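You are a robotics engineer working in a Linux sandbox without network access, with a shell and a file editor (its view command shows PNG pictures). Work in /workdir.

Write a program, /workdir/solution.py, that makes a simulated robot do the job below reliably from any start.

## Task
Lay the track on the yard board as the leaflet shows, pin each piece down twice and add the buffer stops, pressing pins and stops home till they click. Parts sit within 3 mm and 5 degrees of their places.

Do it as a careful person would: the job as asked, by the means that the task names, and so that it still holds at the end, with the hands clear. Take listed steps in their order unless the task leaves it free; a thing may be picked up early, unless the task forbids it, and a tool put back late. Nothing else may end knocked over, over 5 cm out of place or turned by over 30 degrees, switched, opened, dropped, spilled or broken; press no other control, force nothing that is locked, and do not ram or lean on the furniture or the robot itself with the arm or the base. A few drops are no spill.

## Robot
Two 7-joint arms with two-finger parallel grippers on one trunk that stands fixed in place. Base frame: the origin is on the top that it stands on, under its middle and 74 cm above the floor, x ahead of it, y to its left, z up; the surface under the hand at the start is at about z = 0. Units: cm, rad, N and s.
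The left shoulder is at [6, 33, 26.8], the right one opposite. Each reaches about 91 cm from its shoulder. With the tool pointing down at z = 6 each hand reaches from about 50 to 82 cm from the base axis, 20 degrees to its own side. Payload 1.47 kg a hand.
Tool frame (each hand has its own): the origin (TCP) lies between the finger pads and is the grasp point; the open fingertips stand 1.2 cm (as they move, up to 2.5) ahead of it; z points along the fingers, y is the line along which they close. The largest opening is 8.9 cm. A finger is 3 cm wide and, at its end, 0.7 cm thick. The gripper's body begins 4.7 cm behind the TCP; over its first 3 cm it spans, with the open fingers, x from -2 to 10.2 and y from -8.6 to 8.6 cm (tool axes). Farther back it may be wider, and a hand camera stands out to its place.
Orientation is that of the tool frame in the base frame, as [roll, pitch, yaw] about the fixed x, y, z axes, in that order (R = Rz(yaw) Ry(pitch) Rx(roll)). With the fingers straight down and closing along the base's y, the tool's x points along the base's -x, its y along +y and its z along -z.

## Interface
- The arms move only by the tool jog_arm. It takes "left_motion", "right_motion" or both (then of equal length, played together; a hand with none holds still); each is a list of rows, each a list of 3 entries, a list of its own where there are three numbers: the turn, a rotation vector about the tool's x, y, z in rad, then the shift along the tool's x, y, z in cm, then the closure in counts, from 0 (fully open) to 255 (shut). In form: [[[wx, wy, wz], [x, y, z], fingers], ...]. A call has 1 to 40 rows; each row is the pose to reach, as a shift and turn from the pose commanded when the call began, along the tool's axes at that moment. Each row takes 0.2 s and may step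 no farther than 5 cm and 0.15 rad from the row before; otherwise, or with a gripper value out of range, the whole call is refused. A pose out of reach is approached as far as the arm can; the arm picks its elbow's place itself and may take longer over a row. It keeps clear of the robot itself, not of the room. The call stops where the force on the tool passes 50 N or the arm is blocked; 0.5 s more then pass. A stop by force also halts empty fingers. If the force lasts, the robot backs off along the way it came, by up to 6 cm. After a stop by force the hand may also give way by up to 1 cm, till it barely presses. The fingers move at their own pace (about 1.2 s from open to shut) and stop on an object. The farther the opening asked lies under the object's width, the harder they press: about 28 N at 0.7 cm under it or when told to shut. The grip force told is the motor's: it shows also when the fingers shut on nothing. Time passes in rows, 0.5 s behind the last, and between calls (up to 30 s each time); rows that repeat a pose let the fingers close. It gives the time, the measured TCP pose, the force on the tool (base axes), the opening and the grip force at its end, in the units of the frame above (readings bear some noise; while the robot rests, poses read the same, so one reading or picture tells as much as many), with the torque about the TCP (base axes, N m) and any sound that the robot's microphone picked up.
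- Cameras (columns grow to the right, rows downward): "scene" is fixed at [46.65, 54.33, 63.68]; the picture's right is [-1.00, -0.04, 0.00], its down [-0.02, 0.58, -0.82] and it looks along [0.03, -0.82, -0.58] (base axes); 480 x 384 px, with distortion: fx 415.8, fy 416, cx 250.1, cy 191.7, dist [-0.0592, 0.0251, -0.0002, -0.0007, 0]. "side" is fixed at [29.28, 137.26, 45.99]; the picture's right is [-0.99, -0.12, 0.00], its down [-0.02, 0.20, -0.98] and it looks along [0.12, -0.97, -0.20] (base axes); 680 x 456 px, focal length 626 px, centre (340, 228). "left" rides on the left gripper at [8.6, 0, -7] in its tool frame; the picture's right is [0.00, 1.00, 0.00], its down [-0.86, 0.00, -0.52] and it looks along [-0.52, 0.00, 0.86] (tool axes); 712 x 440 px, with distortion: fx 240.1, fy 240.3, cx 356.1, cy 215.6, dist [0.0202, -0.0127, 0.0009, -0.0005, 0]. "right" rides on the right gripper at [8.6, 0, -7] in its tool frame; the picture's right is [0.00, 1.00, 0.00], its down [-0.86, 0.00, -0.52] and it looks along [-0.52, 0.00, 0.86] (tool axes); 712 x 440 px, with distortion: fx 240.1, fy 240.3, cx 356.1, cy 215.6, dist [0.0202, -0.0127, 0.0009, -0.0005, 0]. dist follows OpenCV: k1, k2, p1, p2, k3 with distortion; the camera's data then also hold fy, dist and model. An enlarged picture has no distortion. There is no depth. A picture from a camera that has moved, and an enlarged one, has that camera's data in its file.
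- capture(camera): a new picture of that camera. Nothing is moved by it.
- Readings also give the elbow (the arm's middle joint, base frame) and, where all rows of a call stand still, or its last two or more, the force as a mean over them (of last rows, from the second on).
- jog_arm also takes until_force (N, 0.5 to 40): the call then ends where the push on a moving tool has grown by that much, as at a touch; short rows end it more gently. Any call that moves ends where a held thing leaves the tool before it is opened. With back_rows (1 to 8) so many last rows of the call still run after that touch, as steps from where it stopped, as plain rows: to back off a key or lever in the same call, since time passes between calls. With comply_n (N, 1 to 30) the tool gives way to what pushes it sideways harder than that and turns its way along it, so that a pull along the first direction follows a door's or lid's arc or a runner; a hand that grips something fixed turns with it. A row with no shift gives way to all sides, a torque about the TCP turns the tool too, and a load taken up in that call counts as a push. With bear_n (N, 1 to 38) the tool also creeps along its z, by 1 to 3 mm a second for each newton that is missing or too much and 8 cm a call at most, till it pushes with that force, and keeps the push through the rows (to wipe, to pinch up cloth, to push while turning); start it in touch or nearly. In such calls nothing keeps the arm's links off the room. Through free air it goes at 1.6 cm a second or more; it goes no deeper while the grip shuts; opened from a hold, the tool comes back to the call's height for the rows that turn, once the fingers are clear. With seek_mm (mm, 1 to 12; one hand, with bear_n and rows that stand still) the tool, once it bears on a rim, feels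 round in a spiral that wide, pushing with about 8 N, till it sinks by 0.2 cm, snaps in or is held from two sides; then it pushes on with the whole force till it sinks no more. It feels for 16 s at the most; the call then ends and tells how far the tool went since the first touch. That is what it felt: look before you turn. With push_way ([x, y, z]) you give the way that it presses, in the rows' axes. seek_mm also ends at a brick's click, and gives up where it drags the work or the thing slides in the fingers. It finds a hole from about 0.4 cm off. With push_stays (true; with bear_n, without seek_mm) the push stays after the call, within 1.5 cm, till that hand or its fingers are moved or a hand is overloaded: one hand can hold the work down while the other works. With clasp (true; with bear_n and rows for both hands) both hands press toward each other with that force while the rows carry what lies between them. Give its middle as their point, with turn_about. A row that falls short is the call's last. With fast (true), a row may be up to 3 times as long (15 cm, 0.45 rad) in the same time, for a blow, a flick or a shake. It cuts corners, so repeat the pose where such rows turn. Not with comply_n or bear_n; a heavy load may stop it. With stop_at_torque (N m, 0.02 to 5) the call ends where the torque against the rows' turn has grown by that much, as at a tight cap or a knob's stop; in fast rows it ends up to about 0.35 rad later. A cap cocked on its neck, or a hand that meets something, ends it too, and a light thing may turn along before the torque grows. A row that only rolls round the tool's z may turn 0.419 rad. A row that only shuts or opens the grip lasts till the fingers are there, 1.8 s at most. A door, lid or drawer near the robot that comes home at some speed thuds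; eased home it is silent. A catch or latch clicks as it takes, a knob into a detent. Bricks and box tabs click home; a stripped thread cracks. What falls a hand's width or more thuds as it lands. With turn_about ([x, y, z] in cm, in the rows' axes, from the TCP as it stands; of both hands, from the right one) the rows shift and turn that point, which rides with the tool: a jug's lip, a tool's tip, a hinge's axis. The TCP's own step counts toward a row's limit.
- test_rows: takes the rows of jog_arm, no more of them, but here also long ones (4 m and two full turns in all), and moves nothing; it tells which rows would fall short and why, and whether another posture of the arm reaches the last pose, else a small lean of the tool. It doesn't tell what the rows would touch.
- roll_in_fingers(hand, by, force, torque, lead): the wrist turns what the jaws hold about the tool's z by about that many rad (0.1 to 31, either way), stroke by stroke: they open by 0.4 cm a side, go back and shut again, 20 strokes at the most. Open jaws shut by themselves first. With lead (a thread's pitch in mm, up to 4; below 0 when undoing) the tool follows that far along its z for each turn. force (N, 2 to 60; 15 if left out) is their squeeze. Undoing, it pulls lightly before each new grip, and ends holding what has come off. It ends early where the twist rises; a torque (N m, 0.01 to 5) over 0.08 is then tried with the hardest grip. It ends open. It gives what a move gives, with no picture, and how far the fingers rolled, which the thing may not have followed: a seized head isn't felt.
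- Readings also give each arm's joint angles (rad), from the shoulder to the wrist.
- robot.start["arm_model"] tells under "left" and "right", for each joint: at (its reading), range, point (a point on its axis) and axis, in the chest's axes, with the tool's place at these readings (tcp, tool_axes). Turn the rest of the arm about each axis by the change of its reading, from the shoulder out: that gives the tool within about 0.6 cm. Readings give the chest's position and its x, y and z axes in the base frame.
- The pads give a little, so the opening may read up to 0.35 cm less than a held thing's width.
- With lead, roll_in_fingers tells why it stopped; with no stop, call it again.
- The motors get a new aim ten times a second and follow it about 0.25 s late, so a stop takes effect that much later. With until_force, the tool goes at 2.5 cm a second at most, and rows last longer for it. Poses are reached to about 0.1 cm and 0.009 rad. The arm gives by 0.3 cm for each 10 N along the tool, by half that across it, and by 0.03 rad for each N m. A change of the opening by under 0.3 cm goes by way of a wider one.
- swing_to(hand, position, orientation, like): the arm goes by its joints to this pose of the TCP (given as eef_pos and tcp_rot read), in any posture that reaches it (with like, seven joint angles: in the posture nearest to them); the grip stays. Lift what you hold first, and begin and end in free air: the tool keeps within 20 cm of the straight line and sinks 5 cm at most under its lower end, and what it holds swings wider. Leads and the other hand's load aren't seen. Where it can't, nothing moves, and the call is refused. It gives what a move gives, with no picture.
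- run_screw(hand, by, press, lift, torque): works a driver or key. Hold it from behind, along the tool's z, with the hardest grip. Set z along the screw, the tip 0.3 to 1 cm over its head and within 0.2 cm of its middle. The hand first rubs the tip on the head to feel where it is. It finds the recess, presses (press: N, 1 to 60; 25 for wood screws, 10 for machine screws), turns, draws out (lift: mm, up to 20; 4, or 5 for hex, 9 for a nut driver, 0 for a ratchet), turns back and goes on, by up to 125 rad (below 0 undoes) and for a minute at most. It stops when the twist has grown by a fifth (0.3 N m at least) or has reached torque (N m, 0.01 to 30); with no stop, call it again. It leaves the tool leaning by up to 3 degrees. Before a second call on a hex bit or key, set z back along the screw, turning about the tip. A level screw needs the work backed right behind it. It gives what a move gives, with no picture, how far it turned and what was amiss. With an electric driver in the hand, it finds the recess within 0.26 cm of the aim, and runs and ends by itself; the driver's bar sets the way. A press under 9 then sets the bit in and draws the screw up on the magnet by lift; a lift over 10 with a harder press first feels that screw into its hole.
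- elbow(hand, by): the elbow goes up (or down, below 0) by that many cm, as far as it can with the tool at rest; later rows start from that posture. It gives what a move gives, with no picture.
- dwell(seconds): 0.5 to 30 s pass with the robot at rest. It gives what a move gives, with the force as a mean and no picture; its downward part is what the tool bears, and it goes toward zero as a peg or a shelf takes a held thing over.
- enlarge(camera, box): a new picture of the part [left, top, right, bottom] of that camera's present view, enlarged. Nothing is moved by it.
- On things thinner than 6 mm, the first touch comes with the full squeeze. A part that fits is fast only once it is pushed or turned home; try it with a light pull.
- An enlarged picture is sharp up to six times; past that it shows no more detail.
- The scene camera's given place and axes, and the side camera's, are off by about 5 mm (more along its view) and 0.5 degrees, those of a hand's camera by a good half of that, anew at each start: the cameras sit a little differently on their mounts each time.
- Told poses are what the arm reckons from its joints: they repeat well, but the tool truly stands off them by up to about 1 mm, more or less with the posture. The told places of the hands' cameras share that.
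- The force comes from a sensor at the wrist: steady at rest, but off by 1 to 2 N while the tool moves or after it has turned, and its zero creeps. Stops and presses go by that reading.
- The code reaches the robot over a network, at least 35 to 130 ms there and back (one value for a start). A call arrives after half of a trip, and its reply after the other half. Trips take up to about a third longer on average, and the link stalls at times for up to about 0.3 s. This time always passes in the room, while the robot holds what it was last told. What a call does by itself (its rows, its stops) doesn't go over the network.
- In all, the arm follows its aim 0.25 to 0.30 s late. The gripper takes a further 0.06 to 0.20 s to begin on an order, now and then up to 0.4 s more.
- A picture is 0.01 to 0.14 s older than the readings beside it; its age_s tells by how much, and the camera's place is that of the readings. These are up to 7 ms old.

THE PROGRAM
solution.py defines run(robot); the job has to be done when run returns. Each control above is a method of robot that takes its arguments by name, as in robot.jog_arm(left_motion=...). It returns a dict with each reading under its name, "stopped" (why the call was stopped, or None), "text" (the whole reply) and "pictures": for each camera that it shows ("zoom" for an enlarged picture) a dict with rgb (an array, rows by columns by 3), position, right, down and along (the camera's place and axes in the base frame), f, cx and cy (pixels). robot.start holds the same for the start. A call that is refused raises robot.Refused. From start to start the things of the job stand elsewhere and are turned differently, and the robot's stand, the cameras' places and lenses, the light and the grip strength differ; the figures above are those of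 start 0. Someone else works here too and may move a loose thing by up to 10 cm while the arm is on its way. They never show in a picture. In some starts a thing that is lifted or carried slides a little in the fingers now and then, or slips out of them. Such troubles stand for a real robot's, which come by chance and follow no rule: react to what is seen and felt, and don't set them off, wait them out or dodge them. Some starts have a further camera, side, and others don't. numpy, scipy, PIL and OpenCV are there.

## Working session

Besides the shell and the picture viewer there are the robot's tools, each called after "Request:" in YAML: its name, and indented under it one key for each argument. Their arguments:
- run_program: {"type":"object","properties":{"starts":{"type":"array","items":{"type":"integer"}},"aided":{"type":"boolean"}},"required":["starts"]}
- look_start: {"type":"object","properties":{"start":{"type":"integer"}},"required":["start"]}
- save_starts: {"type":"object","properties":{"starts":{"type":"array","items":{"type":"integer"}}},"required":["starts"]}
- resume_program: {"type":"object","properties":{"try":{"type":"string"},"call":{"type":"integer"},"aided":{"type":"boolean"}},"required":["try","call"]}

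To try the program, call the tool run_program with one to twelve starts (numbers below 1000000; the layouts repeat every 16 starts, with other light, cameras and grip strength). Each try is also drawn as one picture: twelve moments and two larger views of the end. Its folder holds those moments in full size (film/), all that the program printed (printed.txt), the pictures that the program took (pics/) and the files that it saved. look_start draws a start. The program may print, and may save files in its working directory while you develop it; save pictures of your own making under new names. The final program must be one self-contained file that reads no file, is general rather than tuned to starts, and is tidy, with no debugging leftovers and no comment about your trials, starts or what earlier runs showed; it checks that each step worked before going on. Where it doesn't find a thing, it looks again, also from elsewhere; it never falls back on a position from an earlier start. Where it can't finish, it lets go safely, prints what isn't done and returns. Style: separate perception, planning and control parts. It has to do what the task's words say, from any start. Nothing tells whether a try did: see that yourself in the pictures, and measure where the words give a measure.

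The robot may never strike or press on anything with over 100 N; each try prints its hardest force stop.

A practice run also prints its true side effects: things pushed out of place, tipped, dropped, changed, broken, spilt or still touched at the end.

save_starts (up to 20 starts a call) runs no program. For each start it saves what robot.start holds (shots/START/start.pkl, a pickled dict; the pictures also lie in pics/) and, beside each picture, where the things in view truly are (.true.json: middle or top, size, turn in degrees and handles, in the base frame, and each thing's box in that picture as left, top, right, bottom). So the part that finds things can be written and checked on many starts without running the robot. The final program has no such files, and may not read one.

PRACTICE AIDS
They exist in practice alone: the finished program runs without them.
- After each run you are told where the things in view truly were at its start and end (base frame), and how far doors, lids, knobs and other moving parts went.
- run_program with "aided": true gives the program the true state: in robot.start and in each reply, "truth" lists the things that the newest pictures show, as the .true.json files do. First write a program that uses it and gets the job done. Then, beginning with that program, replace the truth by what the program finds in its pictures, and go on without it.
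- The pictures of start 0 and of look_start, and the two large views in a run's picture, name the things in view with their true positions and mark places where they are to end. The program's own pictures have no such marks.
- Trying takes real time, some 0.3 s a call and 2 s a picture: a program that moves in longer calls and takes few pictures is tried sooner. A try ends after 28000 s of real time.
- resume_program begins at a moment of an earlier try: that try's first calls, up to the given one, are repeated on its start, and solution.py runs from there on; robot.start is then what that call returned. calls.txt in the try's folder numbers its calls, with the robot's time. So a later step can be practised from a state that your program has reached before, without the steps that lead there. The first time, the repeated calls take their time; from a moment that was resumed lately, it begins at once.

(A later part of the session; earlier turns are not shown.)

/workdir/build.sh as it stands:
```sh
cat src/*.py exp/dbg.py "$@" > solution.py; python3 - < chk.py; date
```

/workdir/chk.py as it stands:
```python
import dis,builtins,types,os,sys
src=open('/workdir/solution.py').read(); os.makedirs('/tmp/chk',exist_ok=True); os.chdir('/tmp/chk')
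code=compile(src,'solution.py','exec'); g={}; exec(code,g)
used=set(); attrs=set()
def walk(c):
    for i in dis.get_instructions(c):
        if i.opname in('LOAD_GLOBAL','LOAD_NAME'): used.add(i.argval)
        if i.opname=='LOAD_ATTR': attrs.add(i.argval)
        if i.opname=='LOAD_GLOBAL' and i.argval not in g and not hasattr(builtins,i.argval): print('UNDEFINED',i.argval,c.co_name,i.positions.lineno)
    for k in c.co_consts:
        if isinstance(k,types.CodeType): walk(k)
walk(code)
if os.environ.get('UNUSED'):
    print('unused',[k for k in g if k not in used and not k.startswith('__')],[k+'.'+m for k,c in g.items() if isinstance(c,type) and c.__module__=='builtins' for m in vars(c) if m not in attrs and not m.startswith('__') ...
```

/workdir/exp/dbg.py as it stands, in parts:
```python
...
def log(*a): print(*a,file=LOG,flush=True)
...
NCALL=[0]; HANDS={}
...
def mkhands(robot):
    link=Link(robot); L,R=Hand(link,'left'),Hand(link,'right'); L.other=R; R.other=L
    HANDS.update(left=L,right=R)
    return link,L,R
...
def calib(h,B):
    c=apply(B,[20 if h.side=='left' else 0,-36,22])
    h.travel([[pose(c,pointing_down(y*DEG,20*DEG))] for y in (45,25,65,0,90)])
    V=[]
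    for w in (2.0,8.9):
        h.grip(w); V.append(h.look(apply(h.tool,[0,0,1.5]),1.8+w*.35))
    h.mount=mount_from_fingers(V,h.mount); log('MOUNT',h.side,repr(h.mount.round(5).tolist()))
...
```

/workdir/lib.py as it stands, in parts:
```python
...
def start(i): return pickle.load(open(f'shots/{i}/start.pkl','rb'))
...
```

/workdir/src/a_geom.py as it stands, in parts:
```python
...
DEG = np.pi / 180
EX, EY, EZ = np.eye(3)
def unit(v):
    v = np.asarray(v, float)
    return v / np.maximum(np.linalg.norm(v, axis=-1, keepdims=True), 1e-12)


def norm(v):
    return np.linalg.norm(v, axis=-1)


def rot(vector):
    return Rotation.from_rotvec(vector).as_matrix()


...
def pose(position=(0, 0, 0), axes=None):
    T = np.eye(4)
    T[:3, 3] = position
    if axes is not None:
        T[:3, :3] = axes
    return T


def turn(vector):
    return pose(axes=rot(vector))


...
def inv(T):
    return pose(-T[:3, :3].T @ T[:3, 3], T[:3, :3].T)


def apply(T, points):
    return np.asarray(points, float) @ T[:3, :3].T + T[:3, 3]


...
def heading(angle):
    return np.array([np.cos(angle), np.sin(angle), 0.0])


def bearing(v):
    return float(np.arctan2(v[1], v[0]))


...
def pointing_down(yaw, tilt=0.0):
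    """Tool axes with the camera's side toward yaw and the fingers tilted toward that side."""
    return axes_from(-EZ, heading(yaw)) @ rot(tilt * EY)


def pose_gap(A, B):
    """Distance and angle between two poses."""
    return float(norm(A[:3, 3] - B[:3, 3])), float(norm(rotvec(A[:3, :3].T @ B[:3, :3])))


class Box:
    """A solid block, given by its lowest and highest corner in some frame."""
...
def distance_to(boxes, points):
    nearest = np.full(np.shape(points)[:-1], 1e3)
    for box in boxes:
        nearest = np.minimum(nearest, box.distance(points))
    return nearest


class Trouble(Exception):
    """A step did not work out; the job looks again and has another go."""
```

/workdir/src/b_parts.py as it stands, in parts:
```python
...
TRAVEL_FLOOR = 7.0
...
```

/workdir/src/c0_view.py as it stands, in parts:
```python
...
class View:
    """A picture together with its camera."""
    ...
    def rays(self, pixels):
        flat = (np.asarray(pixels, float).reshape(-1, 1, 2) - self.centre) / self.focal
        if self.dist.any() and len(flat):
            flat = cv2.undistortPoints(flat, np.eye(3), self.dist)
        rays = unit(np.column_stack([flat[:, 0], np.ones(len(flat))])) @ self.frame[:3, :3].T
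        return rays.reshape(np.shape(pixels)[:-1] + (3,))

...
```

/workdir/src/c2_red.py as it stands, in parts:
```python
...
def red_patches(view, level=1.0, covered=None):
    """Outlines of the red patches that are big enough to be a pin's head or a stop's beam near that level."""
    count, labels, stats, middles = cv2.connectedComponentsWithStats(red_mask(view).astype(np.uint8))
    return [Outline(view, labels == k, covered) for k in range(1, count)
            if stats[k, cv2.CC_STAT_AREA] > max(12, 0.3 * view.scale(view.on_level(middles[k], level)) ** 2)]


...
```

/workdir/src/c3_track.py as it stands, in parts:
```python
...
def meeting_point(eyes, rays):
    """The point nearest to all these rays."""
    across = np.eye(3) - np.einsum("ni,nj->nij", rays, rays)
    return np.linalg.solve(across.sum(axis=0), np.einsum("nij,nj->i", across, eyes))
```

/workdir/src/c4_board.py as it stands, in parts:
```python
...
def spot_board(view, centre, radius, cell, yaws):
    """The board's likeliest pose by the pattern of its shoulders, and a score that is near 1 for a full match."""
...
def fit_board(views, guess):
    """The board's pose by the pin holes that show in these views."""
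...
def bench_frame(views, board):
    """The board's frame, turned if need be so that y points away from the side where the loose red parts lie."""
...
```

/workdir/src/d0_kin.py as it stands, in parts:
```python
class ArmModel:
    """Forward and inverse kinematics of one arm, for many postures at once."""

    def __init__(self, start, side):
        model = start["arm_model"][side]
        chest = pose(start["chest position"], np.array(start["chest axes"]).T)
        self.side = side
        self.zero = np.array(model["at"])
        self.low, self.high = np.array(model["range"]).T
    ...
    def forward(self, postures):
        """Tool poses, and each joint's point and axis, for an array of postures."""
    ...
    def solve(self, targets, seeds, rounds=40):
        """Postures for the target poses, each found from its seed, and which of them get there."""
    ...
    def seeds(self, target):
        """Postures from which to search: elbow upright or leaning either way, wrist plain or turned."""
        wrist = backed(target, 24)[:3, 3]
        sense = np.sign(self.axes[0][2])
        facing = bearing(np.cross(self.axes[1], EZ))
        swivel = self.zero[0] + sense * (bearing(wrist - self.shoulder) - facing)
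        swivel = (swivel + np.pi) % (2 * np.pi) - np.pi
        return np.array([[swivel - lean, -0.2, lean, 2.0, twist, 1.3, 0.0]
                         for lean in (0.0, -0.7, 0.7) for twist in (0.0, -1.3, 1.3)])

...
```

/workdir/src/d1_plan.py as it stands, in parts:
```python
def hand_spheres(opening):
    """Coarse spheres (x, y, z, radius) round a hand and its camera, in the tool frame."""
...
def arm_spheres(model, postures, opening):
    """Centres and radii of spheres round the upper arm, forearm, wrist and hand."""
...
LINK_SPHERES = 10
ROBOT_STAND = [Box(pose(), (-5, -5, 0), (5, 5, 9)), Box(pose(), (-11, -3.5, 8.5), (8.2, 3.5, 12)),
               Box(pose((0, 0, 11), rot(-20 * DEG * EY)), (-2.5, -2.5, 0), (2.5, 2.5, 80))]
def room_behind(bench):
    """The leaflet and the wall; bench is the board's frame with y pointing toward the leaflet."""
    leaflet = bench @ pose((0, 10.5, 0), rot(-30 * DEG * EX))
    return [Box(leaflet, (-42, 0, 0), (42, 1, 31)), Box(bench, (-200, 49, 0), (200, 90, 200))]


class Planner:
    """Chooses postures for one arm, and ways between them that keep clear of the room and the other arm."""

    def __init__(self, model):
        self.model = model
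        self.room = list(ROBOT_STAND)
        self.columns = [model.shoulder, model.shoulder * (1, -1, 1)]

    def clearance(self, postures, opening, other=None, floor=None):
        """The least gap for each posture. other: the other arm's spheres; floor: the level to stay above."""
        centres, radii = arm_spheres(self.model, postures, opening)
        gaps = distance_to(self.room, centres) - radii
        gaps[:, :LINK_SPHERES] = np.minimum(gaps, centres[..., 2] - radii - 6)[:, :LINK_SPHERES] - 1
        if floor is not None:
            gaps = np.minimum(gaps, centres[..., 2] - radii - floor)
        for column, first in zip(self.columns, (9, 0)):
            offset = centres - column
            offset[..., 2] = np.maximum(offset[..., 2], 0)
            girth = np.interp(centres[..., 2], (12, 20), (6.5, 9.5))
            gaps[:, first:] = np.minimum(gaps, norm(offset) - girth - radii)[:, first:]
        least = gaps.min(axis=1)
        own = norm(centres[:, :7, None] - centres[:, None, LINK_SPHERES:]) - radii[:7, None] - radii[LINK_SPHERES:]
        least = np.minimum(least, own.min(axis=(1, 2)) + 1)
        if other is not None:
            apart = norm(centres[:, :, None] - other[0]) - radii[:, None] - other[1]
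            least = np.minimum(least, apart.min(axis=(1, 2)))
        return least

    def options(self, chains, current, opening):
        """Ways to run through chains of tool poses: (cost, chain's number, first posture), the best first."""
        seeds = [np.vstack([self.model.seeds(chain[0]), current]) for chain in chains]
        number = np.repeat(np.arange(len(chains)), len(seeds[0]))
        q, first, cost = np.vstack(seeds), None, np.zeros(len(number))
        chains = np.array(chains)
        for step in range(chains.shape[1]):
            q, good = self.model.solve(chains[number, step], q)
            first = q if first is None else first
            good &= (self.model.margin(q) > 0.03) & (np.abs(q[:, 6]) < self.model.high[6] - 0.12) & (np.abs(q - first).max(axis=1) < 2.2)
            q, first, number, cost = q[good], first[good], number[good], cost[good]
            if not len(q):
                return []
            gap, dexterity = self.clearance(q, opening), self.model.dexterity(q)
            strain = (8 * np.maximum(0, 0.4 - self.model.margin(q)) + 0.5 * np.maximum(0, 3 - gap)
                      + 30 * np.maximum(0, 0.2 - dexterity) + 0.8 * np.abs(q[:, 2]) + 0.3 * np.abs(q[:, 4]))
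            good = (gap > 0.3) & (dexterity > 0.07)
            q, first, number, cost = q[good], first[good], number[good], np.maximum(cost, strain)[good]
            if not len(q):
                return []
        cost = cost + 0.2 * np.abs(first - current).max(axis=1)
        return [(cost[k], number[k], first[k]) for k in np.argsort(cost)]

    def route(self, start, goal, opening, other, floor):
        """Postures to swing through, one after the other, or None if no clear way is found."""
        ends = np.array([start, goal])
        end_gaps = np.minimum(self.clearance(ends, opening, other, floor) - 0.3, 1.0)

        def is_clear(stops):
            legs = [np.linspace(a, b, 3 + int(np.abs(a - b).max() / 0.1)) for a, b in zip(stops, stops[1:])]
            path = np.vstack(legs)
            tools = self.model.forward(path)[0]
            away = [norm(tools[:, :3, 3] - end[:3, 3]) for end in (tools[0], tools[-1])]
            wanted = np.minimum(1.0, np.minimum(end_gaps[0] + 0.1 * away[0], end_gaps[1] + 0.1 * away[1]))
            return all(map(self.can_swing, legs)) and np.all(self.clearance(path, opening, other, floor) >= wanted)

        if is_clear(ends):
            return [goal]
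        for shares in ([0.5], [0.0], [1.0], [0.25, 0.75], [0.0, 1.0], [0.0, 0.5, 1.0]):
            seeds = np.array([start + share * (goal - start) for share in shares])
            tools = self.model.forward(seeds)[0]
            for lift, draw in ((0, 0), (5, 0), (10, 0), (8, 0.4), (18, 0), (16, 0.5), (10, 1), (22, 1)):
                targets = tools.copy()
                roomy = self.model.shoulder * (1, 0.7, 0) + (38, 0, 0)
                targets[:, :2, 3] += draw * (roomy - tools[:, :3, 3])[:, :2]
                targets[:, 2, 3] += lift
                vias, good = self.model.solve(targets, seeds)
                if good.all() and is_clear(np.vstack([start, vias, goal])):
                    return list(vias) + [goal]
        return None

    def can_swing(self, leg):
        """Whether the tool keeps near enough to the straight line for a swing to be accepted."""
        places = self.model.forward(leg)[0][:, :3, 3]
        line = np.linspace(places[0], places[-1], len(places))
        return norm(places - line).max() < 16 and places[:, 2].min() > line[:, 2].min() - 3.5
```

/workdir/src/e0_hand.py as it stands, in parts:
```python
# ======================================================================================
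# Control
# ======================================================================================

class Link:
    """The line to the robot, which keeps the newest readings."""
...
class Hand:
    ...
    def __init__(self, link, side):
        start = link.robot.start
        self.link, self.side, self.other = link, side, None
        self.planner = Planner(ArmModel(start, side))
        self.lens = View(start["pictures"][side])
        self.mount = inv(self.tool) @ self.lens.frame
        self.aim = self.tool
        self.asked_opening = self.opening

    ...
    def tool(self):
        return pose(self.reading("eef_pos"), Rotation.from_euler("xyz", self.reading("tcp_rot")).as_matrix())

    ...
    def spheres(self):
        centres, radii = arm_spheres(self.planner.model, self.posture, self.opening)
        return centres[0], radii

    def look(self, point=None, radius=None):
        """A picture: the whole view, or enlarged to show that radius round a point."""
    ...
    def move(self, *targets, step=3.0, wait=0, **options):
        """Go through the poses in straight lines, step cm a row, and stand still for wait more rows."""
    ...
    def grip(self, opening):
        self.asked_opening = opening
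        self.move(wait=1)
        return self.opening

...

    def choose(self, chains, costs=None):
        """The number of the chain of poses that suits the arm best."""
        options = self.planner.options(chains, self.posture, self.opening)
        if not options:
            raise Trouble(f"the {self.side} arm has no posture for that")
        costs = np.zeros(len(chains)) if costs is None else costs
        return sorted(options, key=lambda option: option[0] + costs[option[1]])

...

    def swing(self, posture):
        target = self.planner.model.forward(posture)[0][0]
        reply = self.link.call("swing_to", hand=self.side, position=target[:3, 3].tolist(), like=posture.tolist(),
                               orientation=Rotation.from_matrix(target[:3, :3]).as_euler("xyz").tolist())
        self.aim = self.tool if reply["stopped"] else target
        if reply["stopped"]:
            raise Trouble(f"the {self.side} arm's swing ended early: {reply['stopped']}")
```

View /workdir/v/a.png

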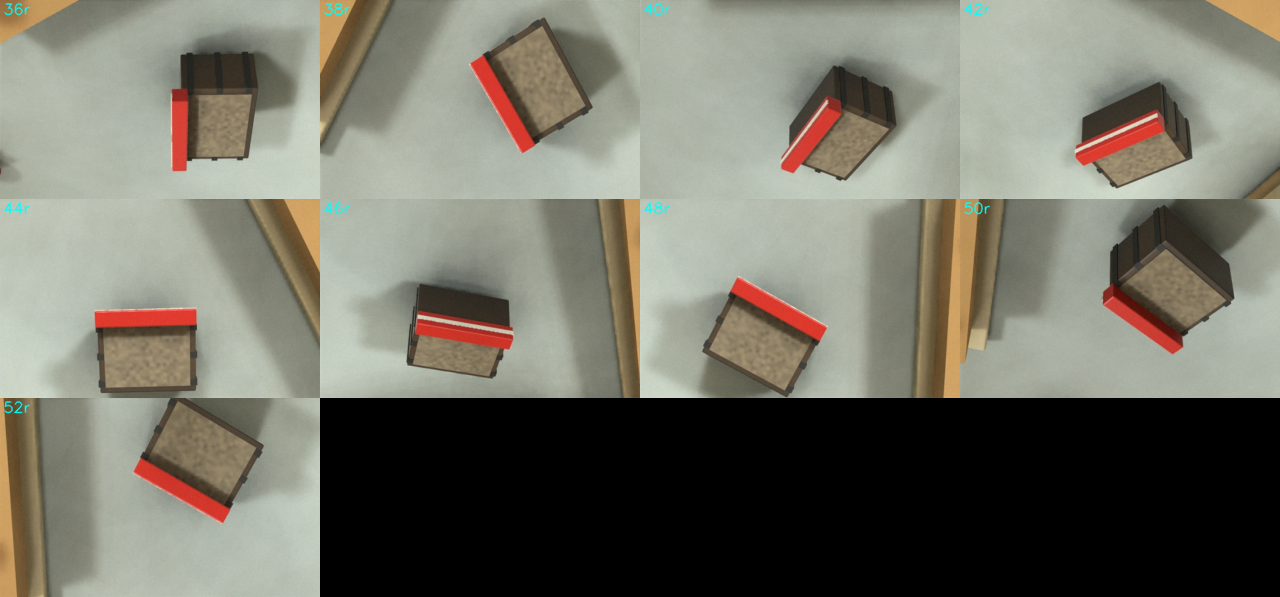

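```bash
cd /workdir && python3 - <<'E'
import re
s=open('src/d0_kin.py').read()
s=s.replace('''class ArmModel:''','''# ======================================================================================
# Planning
# ======================================================================================

class ArmModel:''')
s=s.replace('''for lean in (0.0, -0.7, 0.7) for twist in (0.0, -1.3, 1.3)])''','''for lean, twist in ((0, 0), (0, -1.3), (0, 1.3), (-0.7, 0), (0.7, 0), (-1.3, 0), (1.3, 0))])''')
open('src/d0_kin.py','w').write(s)
s=open('src/d1_plan.py').read()
s=s.replace("(-200, 49, 0)","(-200, 50.5, 0)")
i=s.index('class Planner:')
s=s[:i]+'''class Planner:
    """Chooses postures for one arm, and ways between them that keep clear of the room and the other arm."""

    def __init__(self, model):
        self.model = model
        self.room = list(ROBOT_STAND)
        self.columns = [model.shoulder, model.shoulder * (1, -1, 1)]

    def clearance(self, postures, opening, other=None):
        """The least gap to the room, the robot itself and the other arm's spheres, for each posture."""
        centres, radii = arm_spheres(self.model, postures, opening)
        gaps = distance_to(self.room, centres) - radii
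        gaps[:, :LINK_SPHERES] = np.minimum(gaps, centres[..., 2] - radii - 6)[:, :LINK_SPHERES] - 1
        for column, first in zip(self.columns, (9, 0)):
            offset = centres - column
            offset[..., 2] = np.maximum(offset[..., 2], 0)
            girth = np.interp(centres[..., 2], (12, 20), (6.5, 9.5))
            gaps[:, first:] = np.minimum(gaps, norm(offset) - girth - radii)[:, first:]
        least = gaps.min(axis=1)
        own = norm(centres[:, :7, None] - centres[:, None, LINK_SPHERES:]) - radii[:7, None] - radii[LINK_SPHERES:]
        least = np.minimum(least, own.min(axis=(1, 2)) + 1)
        if other is not None:
            apart = norm(centres[:, :, None] - other[0]) - radii[:, None] - other[1]
            least = np.minimum(least, apart.min(axis=(1, 2)))
        return least

    def options(self, chains, current, opening):
        """Ways to run through chains of tool poses: (strain, chain's number, first posture), the best first."""
        seeds = [np.vstack([self.model.seeds(chain[0]), current]) for chain in chains]
        number = np.repeat(np.arange(len(chains)), len(seeds[0]))
        chains = np.array(chains)
        flanges = chains[..., :3, 3] - 24 * chains[..., :3, 2]
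        near = (norm(flanges - self.model.shoulder).max(axis=1) < 80)[number]
        q, first, number, cost = np.vstack(seeds)[near], None, number[near], np.zeros(near.sum())
        for step in range(chains.shape[1]):
            if not len(q):
                return []
            q, good = self.model.solve(chains[number, step], q)
            first = q if first is None else first
            margin, gap, dexterity = self.model.margin(q), self.clearance(q, opening), self.model.dexterity(q)
            good &= (margin > 0.03) & (np.abs(q[:, 6]) < self.model.high[6] - 0.12)
            good &= (np.abs(q - first).max(axis=1) < 2.2) & (gap > 0.3) & (dexterity > 0.07)
            strain = (8 * np.maximum(0, 0.4 - margin) + 0.5 * np.maximum(0, 3 - gap)
                      + 30 * np.maximum(0, 0.2 - dexterity) + 0.8 * np.abs(q[:, 2]) + 0.3 * np.abs(q[:, 4]))
            q, first, number, cost = q[good], first[good], number[good], np.maximum(cost, strain)[good]
        cost = cost + 0.2 * np.abs(first - current).max(axis=1)
        return [(cost[k], number[k], first[k]) for k in np.argsort(cost)]

    def route(self, start, goal, opening, other, floor, load=None):
        """Postures to swing through, or None. The hand and its load (points in the tool frame) stay over floor."""
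        outline = hand_spheres(opening)
        if load is not None:
            outline = np.vstack([outline, np.column_stack([load, np.zeros(len(load))])])

        def gaps(postures):
            rows = self.model.forward(postures)[0][:, 2]
            lowest = (rows[:, :3] @ outline[:, :3].T + rows[:, 3:] - outline[:, 3]).min(axis=1)
            return np.minimum(self.clearance(postures, opening, other), lowest - floor)

        def is_clear(stops):
            legs = [np.linspace(a, b, 3 + int(np.abs(a - b).max() / 0.07)) for a, b in zip(stops, stops[1:])]
            path = np.vstack(legs)
            places = self.model.forward(path)[0][:, :3, 3]
            wanted = np.min([gap - 0.3 + 0.1 * norm(places - end) for gap, end in zip(gaps(ends), places[[0, -1]])], 0)
            return all(map(self.can_swing, legs)) and np.all(gaps(path) >= np.minimum(wanted, 1.0))

        ends = np.array([start, goal])
        for vias in self.detours(start, goal, straight=load is not None):
            if is_clear([start, *vias, goal]):
                return [*vias, goal]
        return None

    def detours(self, start, goal, straight):
        """Lists of postures to pass on the way, from the plainest to the most roundabout."""
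        def between(shares):
            seeds = start + np.outer(shares, goal - start)
            return seeds, self.model.forward(seeds)[0]

        first, last = between([0, 1])[1]
        if straight and pose_gap(first, last)[0] > 15:
            shares = np.linspace(0, 1, 2 + int(pose_gap(first, last)[0] / 15))[1:-1]
            seeds, targets = between(shares)
            for lift in (0, 2):
                targets[:, :3, 3] = first[:3, 3] + np.outer(shares, last[:3, 3] - first[:3, 3]) + lift * EZ
                vias, good = self.model.solve(targets, seeds)
                if good.all():
                    yield vias
        yield []
        roomy = self.model.shoulder * (1, 0.7, 0) + (38, 0, 0)
        for lift, draw in ((0, 0), (3, 0), (6, 0), (3, 0.4), (10, 0), (8, 0.4), (18, 0), (16, 0.5), (10, 1), (22, 1)):
            for shares in ([0.5], [0.0], [1.0], [0.25, 0.75], [0.0, 1.0], [0.0, 0.5, 1.0]):
                seeds, targets = between(shares)
                targets[:, :2, 3] += draw * (roomy - targets[:, :3, 3])[:, :2]
                targets[:, 2, 3] += lift
                vias, good = self.model.solve(targets, seeds)
                if good.all():
                    yield vias

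    def can_swing(self, leg):
        """Whether the tool keeps near enough to the straight line for a swing to be accepted."""
        places = self.model.forward(leg)[0][:, :3, 3]
        line = np.linspace(places[0], places[-1], len(places))
        return norm(places - line).max() < 16 and places[:, 2].min() > line[:, 2].min() - 3.5


def compass(count):
    return np.arange(count) * 2 * np.pi / count


def stereo_poses(point, distance, mount, yaw, lean):
    """Two tool poses side by side, from which the camera has the point above its fingers in the picture."""
    rig = pose(point, rot(lean) @ rot(yaw * EZ))
    axes = pointing_down(0, 14 * DEG)
    return [rig @ pose(distance * unit([0, side, 1]) - axes @ mount[:3, 3], axes) for side in (-0.27, 0.27)]


def sight_gap(point, eye, boxes):
    """How near the line of sight passes to any of the boxes."""
    lengths = np.geomspace(0.8, norm(eye - point), 24)
    return distance_to(boxes, point + np.outer(lengths, unit(eye - point))).min()


def stereo_choices(point, distance, mount, across, room, nearby, lean):
    """Pairs of poses that show the point past the room and nearby things, and a cost for each.

    across: the bearing along which the two should stand apart if they can, or None.
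    """
    pairs, costs = [], []
    for way in compass(8 if lean else 1):
        for yaw in compass(8 if lean else 16):
            pair = stereo_poses(point, distance, mount, (across or 0) + np.pi / 2 + yaw, lean * heading(way))
            eyes = [apply(tool, mount[:3, 3]) for tool in pair]
            if min(sight_gap(point, eye, room) for eye in eyes) > 2:
                hidden = max(0, 1.3 - min(sight_gap(point, eye, nearby) for eye in eyes))
                pairs.append(pair)
                costs.append(8 * hidden + 5 * lean + (0 if across is None else 5 * abs(np.sin(yaw))))
    return pairs, costs


'''
open('src/d1_plan.py','w').write(s)
s=open('src/e0_hand.py').read()
i=s.index('    def choose(')
s=s[:i]+'''    def strains(self, chains, opening=None):
        """How hard each chain of poses is for the arm; infinite where it cannot follow it."""
        strains = np.full(len(chains), np.inf)
        for strain, number, _ in self.planner.options(chains, self.posture, opening or self.opening)[::-1]:
            strains[number] = strain
        return strains

    def travel(self, chains, costs=None, floor=TRAVEL_FLOOR, may_ask_room=True):
        """Swing to the first pose of the best of these chains of poses, and return that chain's number."""
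        options = self.planner.options(chains, self.posture, self.opening) if chains else []
        if costs is not None:
            options.sort(key=lambda option: option[0] + costs[option[1]])
        load = None if self.load is None else self.load.corners()
        for tries in (2, 12):
            other = self.other.spheres()
            for _, number, goal in options[:tries]:
                if self.planner.clearance(goal, self.opening, other)[0] > 0.3:
                    route = self.planner.route(self.posture, goal, self.opening, other, floor, load)
                    if route:
                        for posture in route:
                            self.swing(posture)
                        return number
            if options and may_ask_room and self.other.load is None:
                self.other.make_room()
        raise Trouble(f"the {self.side} arm finds no clear way")

    def make_room(self):
        """Go to this arm's own side, out of the other one's way."""
        place = self.planner.model.shoulder * (1, 1, 0) + ((32, 2, 20) if self.side == "left" else (48, -14, 20))
        if norm(self.tool[:3, 3] - place) > 1:
            self.travel([[pose(place, pointing_down(yaw))] for yaw in compass(8)], may_ask_room=False)

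    def claim(self, point, radius):
        """Have the other arm leave the space over that spot."""
        centres, radii = self.other.spheres()
        if self.other.load is None and (norm((centres - point)[:, :2]) - radii)[4:].min() < radius:
            self.other.make_room()

'''+s[s.index('    def swing('):]
s=s.replace("self.link, self.side, self.other = link, side, None","self.link, self.side, self.other, self.load = link, side, None, None")
open('src/e0_hand.py','w').write(s)
E
cat > exp/e10.py <<'E'
def stereo(hands,point,radius,distance,across=None,nearby=()):
    best=None
    for lean in (0,20*DEG,35*DEG):
        for rank,h in enumerate(hands):
            pairs,costs=stereo_choices(point,distance,h.mount,across,h.planner.room,nearby,lean)
            if pairs:
                tot=h.strains(pairs)+costs+2*rank
                if best is None or tot.min()<best[0]: best=(tot.min(),h,pairs,costs)
        if best and best[0]<3+5*lean: break
    _,h,pairs,costs=best
    h.claim(point,radius+8)
    k=h.travel(pairs,costs); a=h.look(point,radius); h.move(pairs[k][1],step=4.5); b=h.look(point,radius)
    log('PAIR',NCALL[0]-2,NCALL[0],h.side,point.tolist(),radius,round(best[0],1),round(costs[k],1))
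    return a,b
def run(robot):
    link,L,R=mkhands(robot)
    V=[]
    for k,p in robot.start['pictures'].items():
        if k!='side': V.append(View(p,*((HANDS[k].tool,HANDS[k].mount,8.9) if k in HANDS else ())))
    board=max((spot_board(v,np.array([45.,0,0]),80,.4,compass(144)) for v in V),key=lambda r:r[1])[0]
    B=bench_frame(V,board)
    for h in (L,R): h.planner.room=ROBOT_STAND+room_behind(B)
    calib(L,B); L.make_room(); calib(R,B)
    V=stereo([R],apply(B,[0,0,2]),19,36,bearing(B[:3,0]))
    board=max((spot_board(v,board[:3,3],36,.2,bearing(board[:3,0])+np.arange(-8,8.1,.5)*DEG) for v in V),key=lambda r:r[1])[0]
    board=fit_board(V,board); B=board if board[:3,0]@B[:3,0]>0 else board@turn(np.pi*EZ)
    log('BOARD',board[:2,3],bearing(board[:3,0])/DEG)
    pts=[]
    for u in (-32,-6,20,46):
        a,b=stereo([R,L],apply(B,[u,-13,1]),20,42,bearing(B[:3,0]))
        for oa in red_patches(a):
            for ob in red_patches(b):
                E=np.array([a.eye,b.eye]);D=np.array([a.rays(oa.middle),b.rays(ob.middle)]); p=meeting_point(E,D); q=apply(inv(B),p)
                if norm(np.cross(p-E[0],D[0]))<.3 and -.5<p[2]<5 and abs(q[0]-u)<16 and all(norm(p-o)>1.2 for o in pts): pts.append(p)
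    log('N',len(pts))
    cork=[Box(B,(22.2,-18,0),(39.8,-11.5,2.4)),Box(B,(-28.5,-8,0),(28.5,8,2.1))]
    L.grip(2);R.grip(3)
    for p in sorted(pts,key=lambda p:norm(p[:2]-[6,33])):
        try: stereo([L,R],p,4.5,20,None,cork)
        except Trouble as e: log('skip',p,e)
    for u,v in ((11,-19),(-12,-15),(-32,-22)):
        stereo([R],apply(B,[u,v,2]),8,24,bearing(B[:3,0]))
E
sh build.sh exp/e10.py
```

```text
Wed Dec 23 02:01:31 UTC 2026
```

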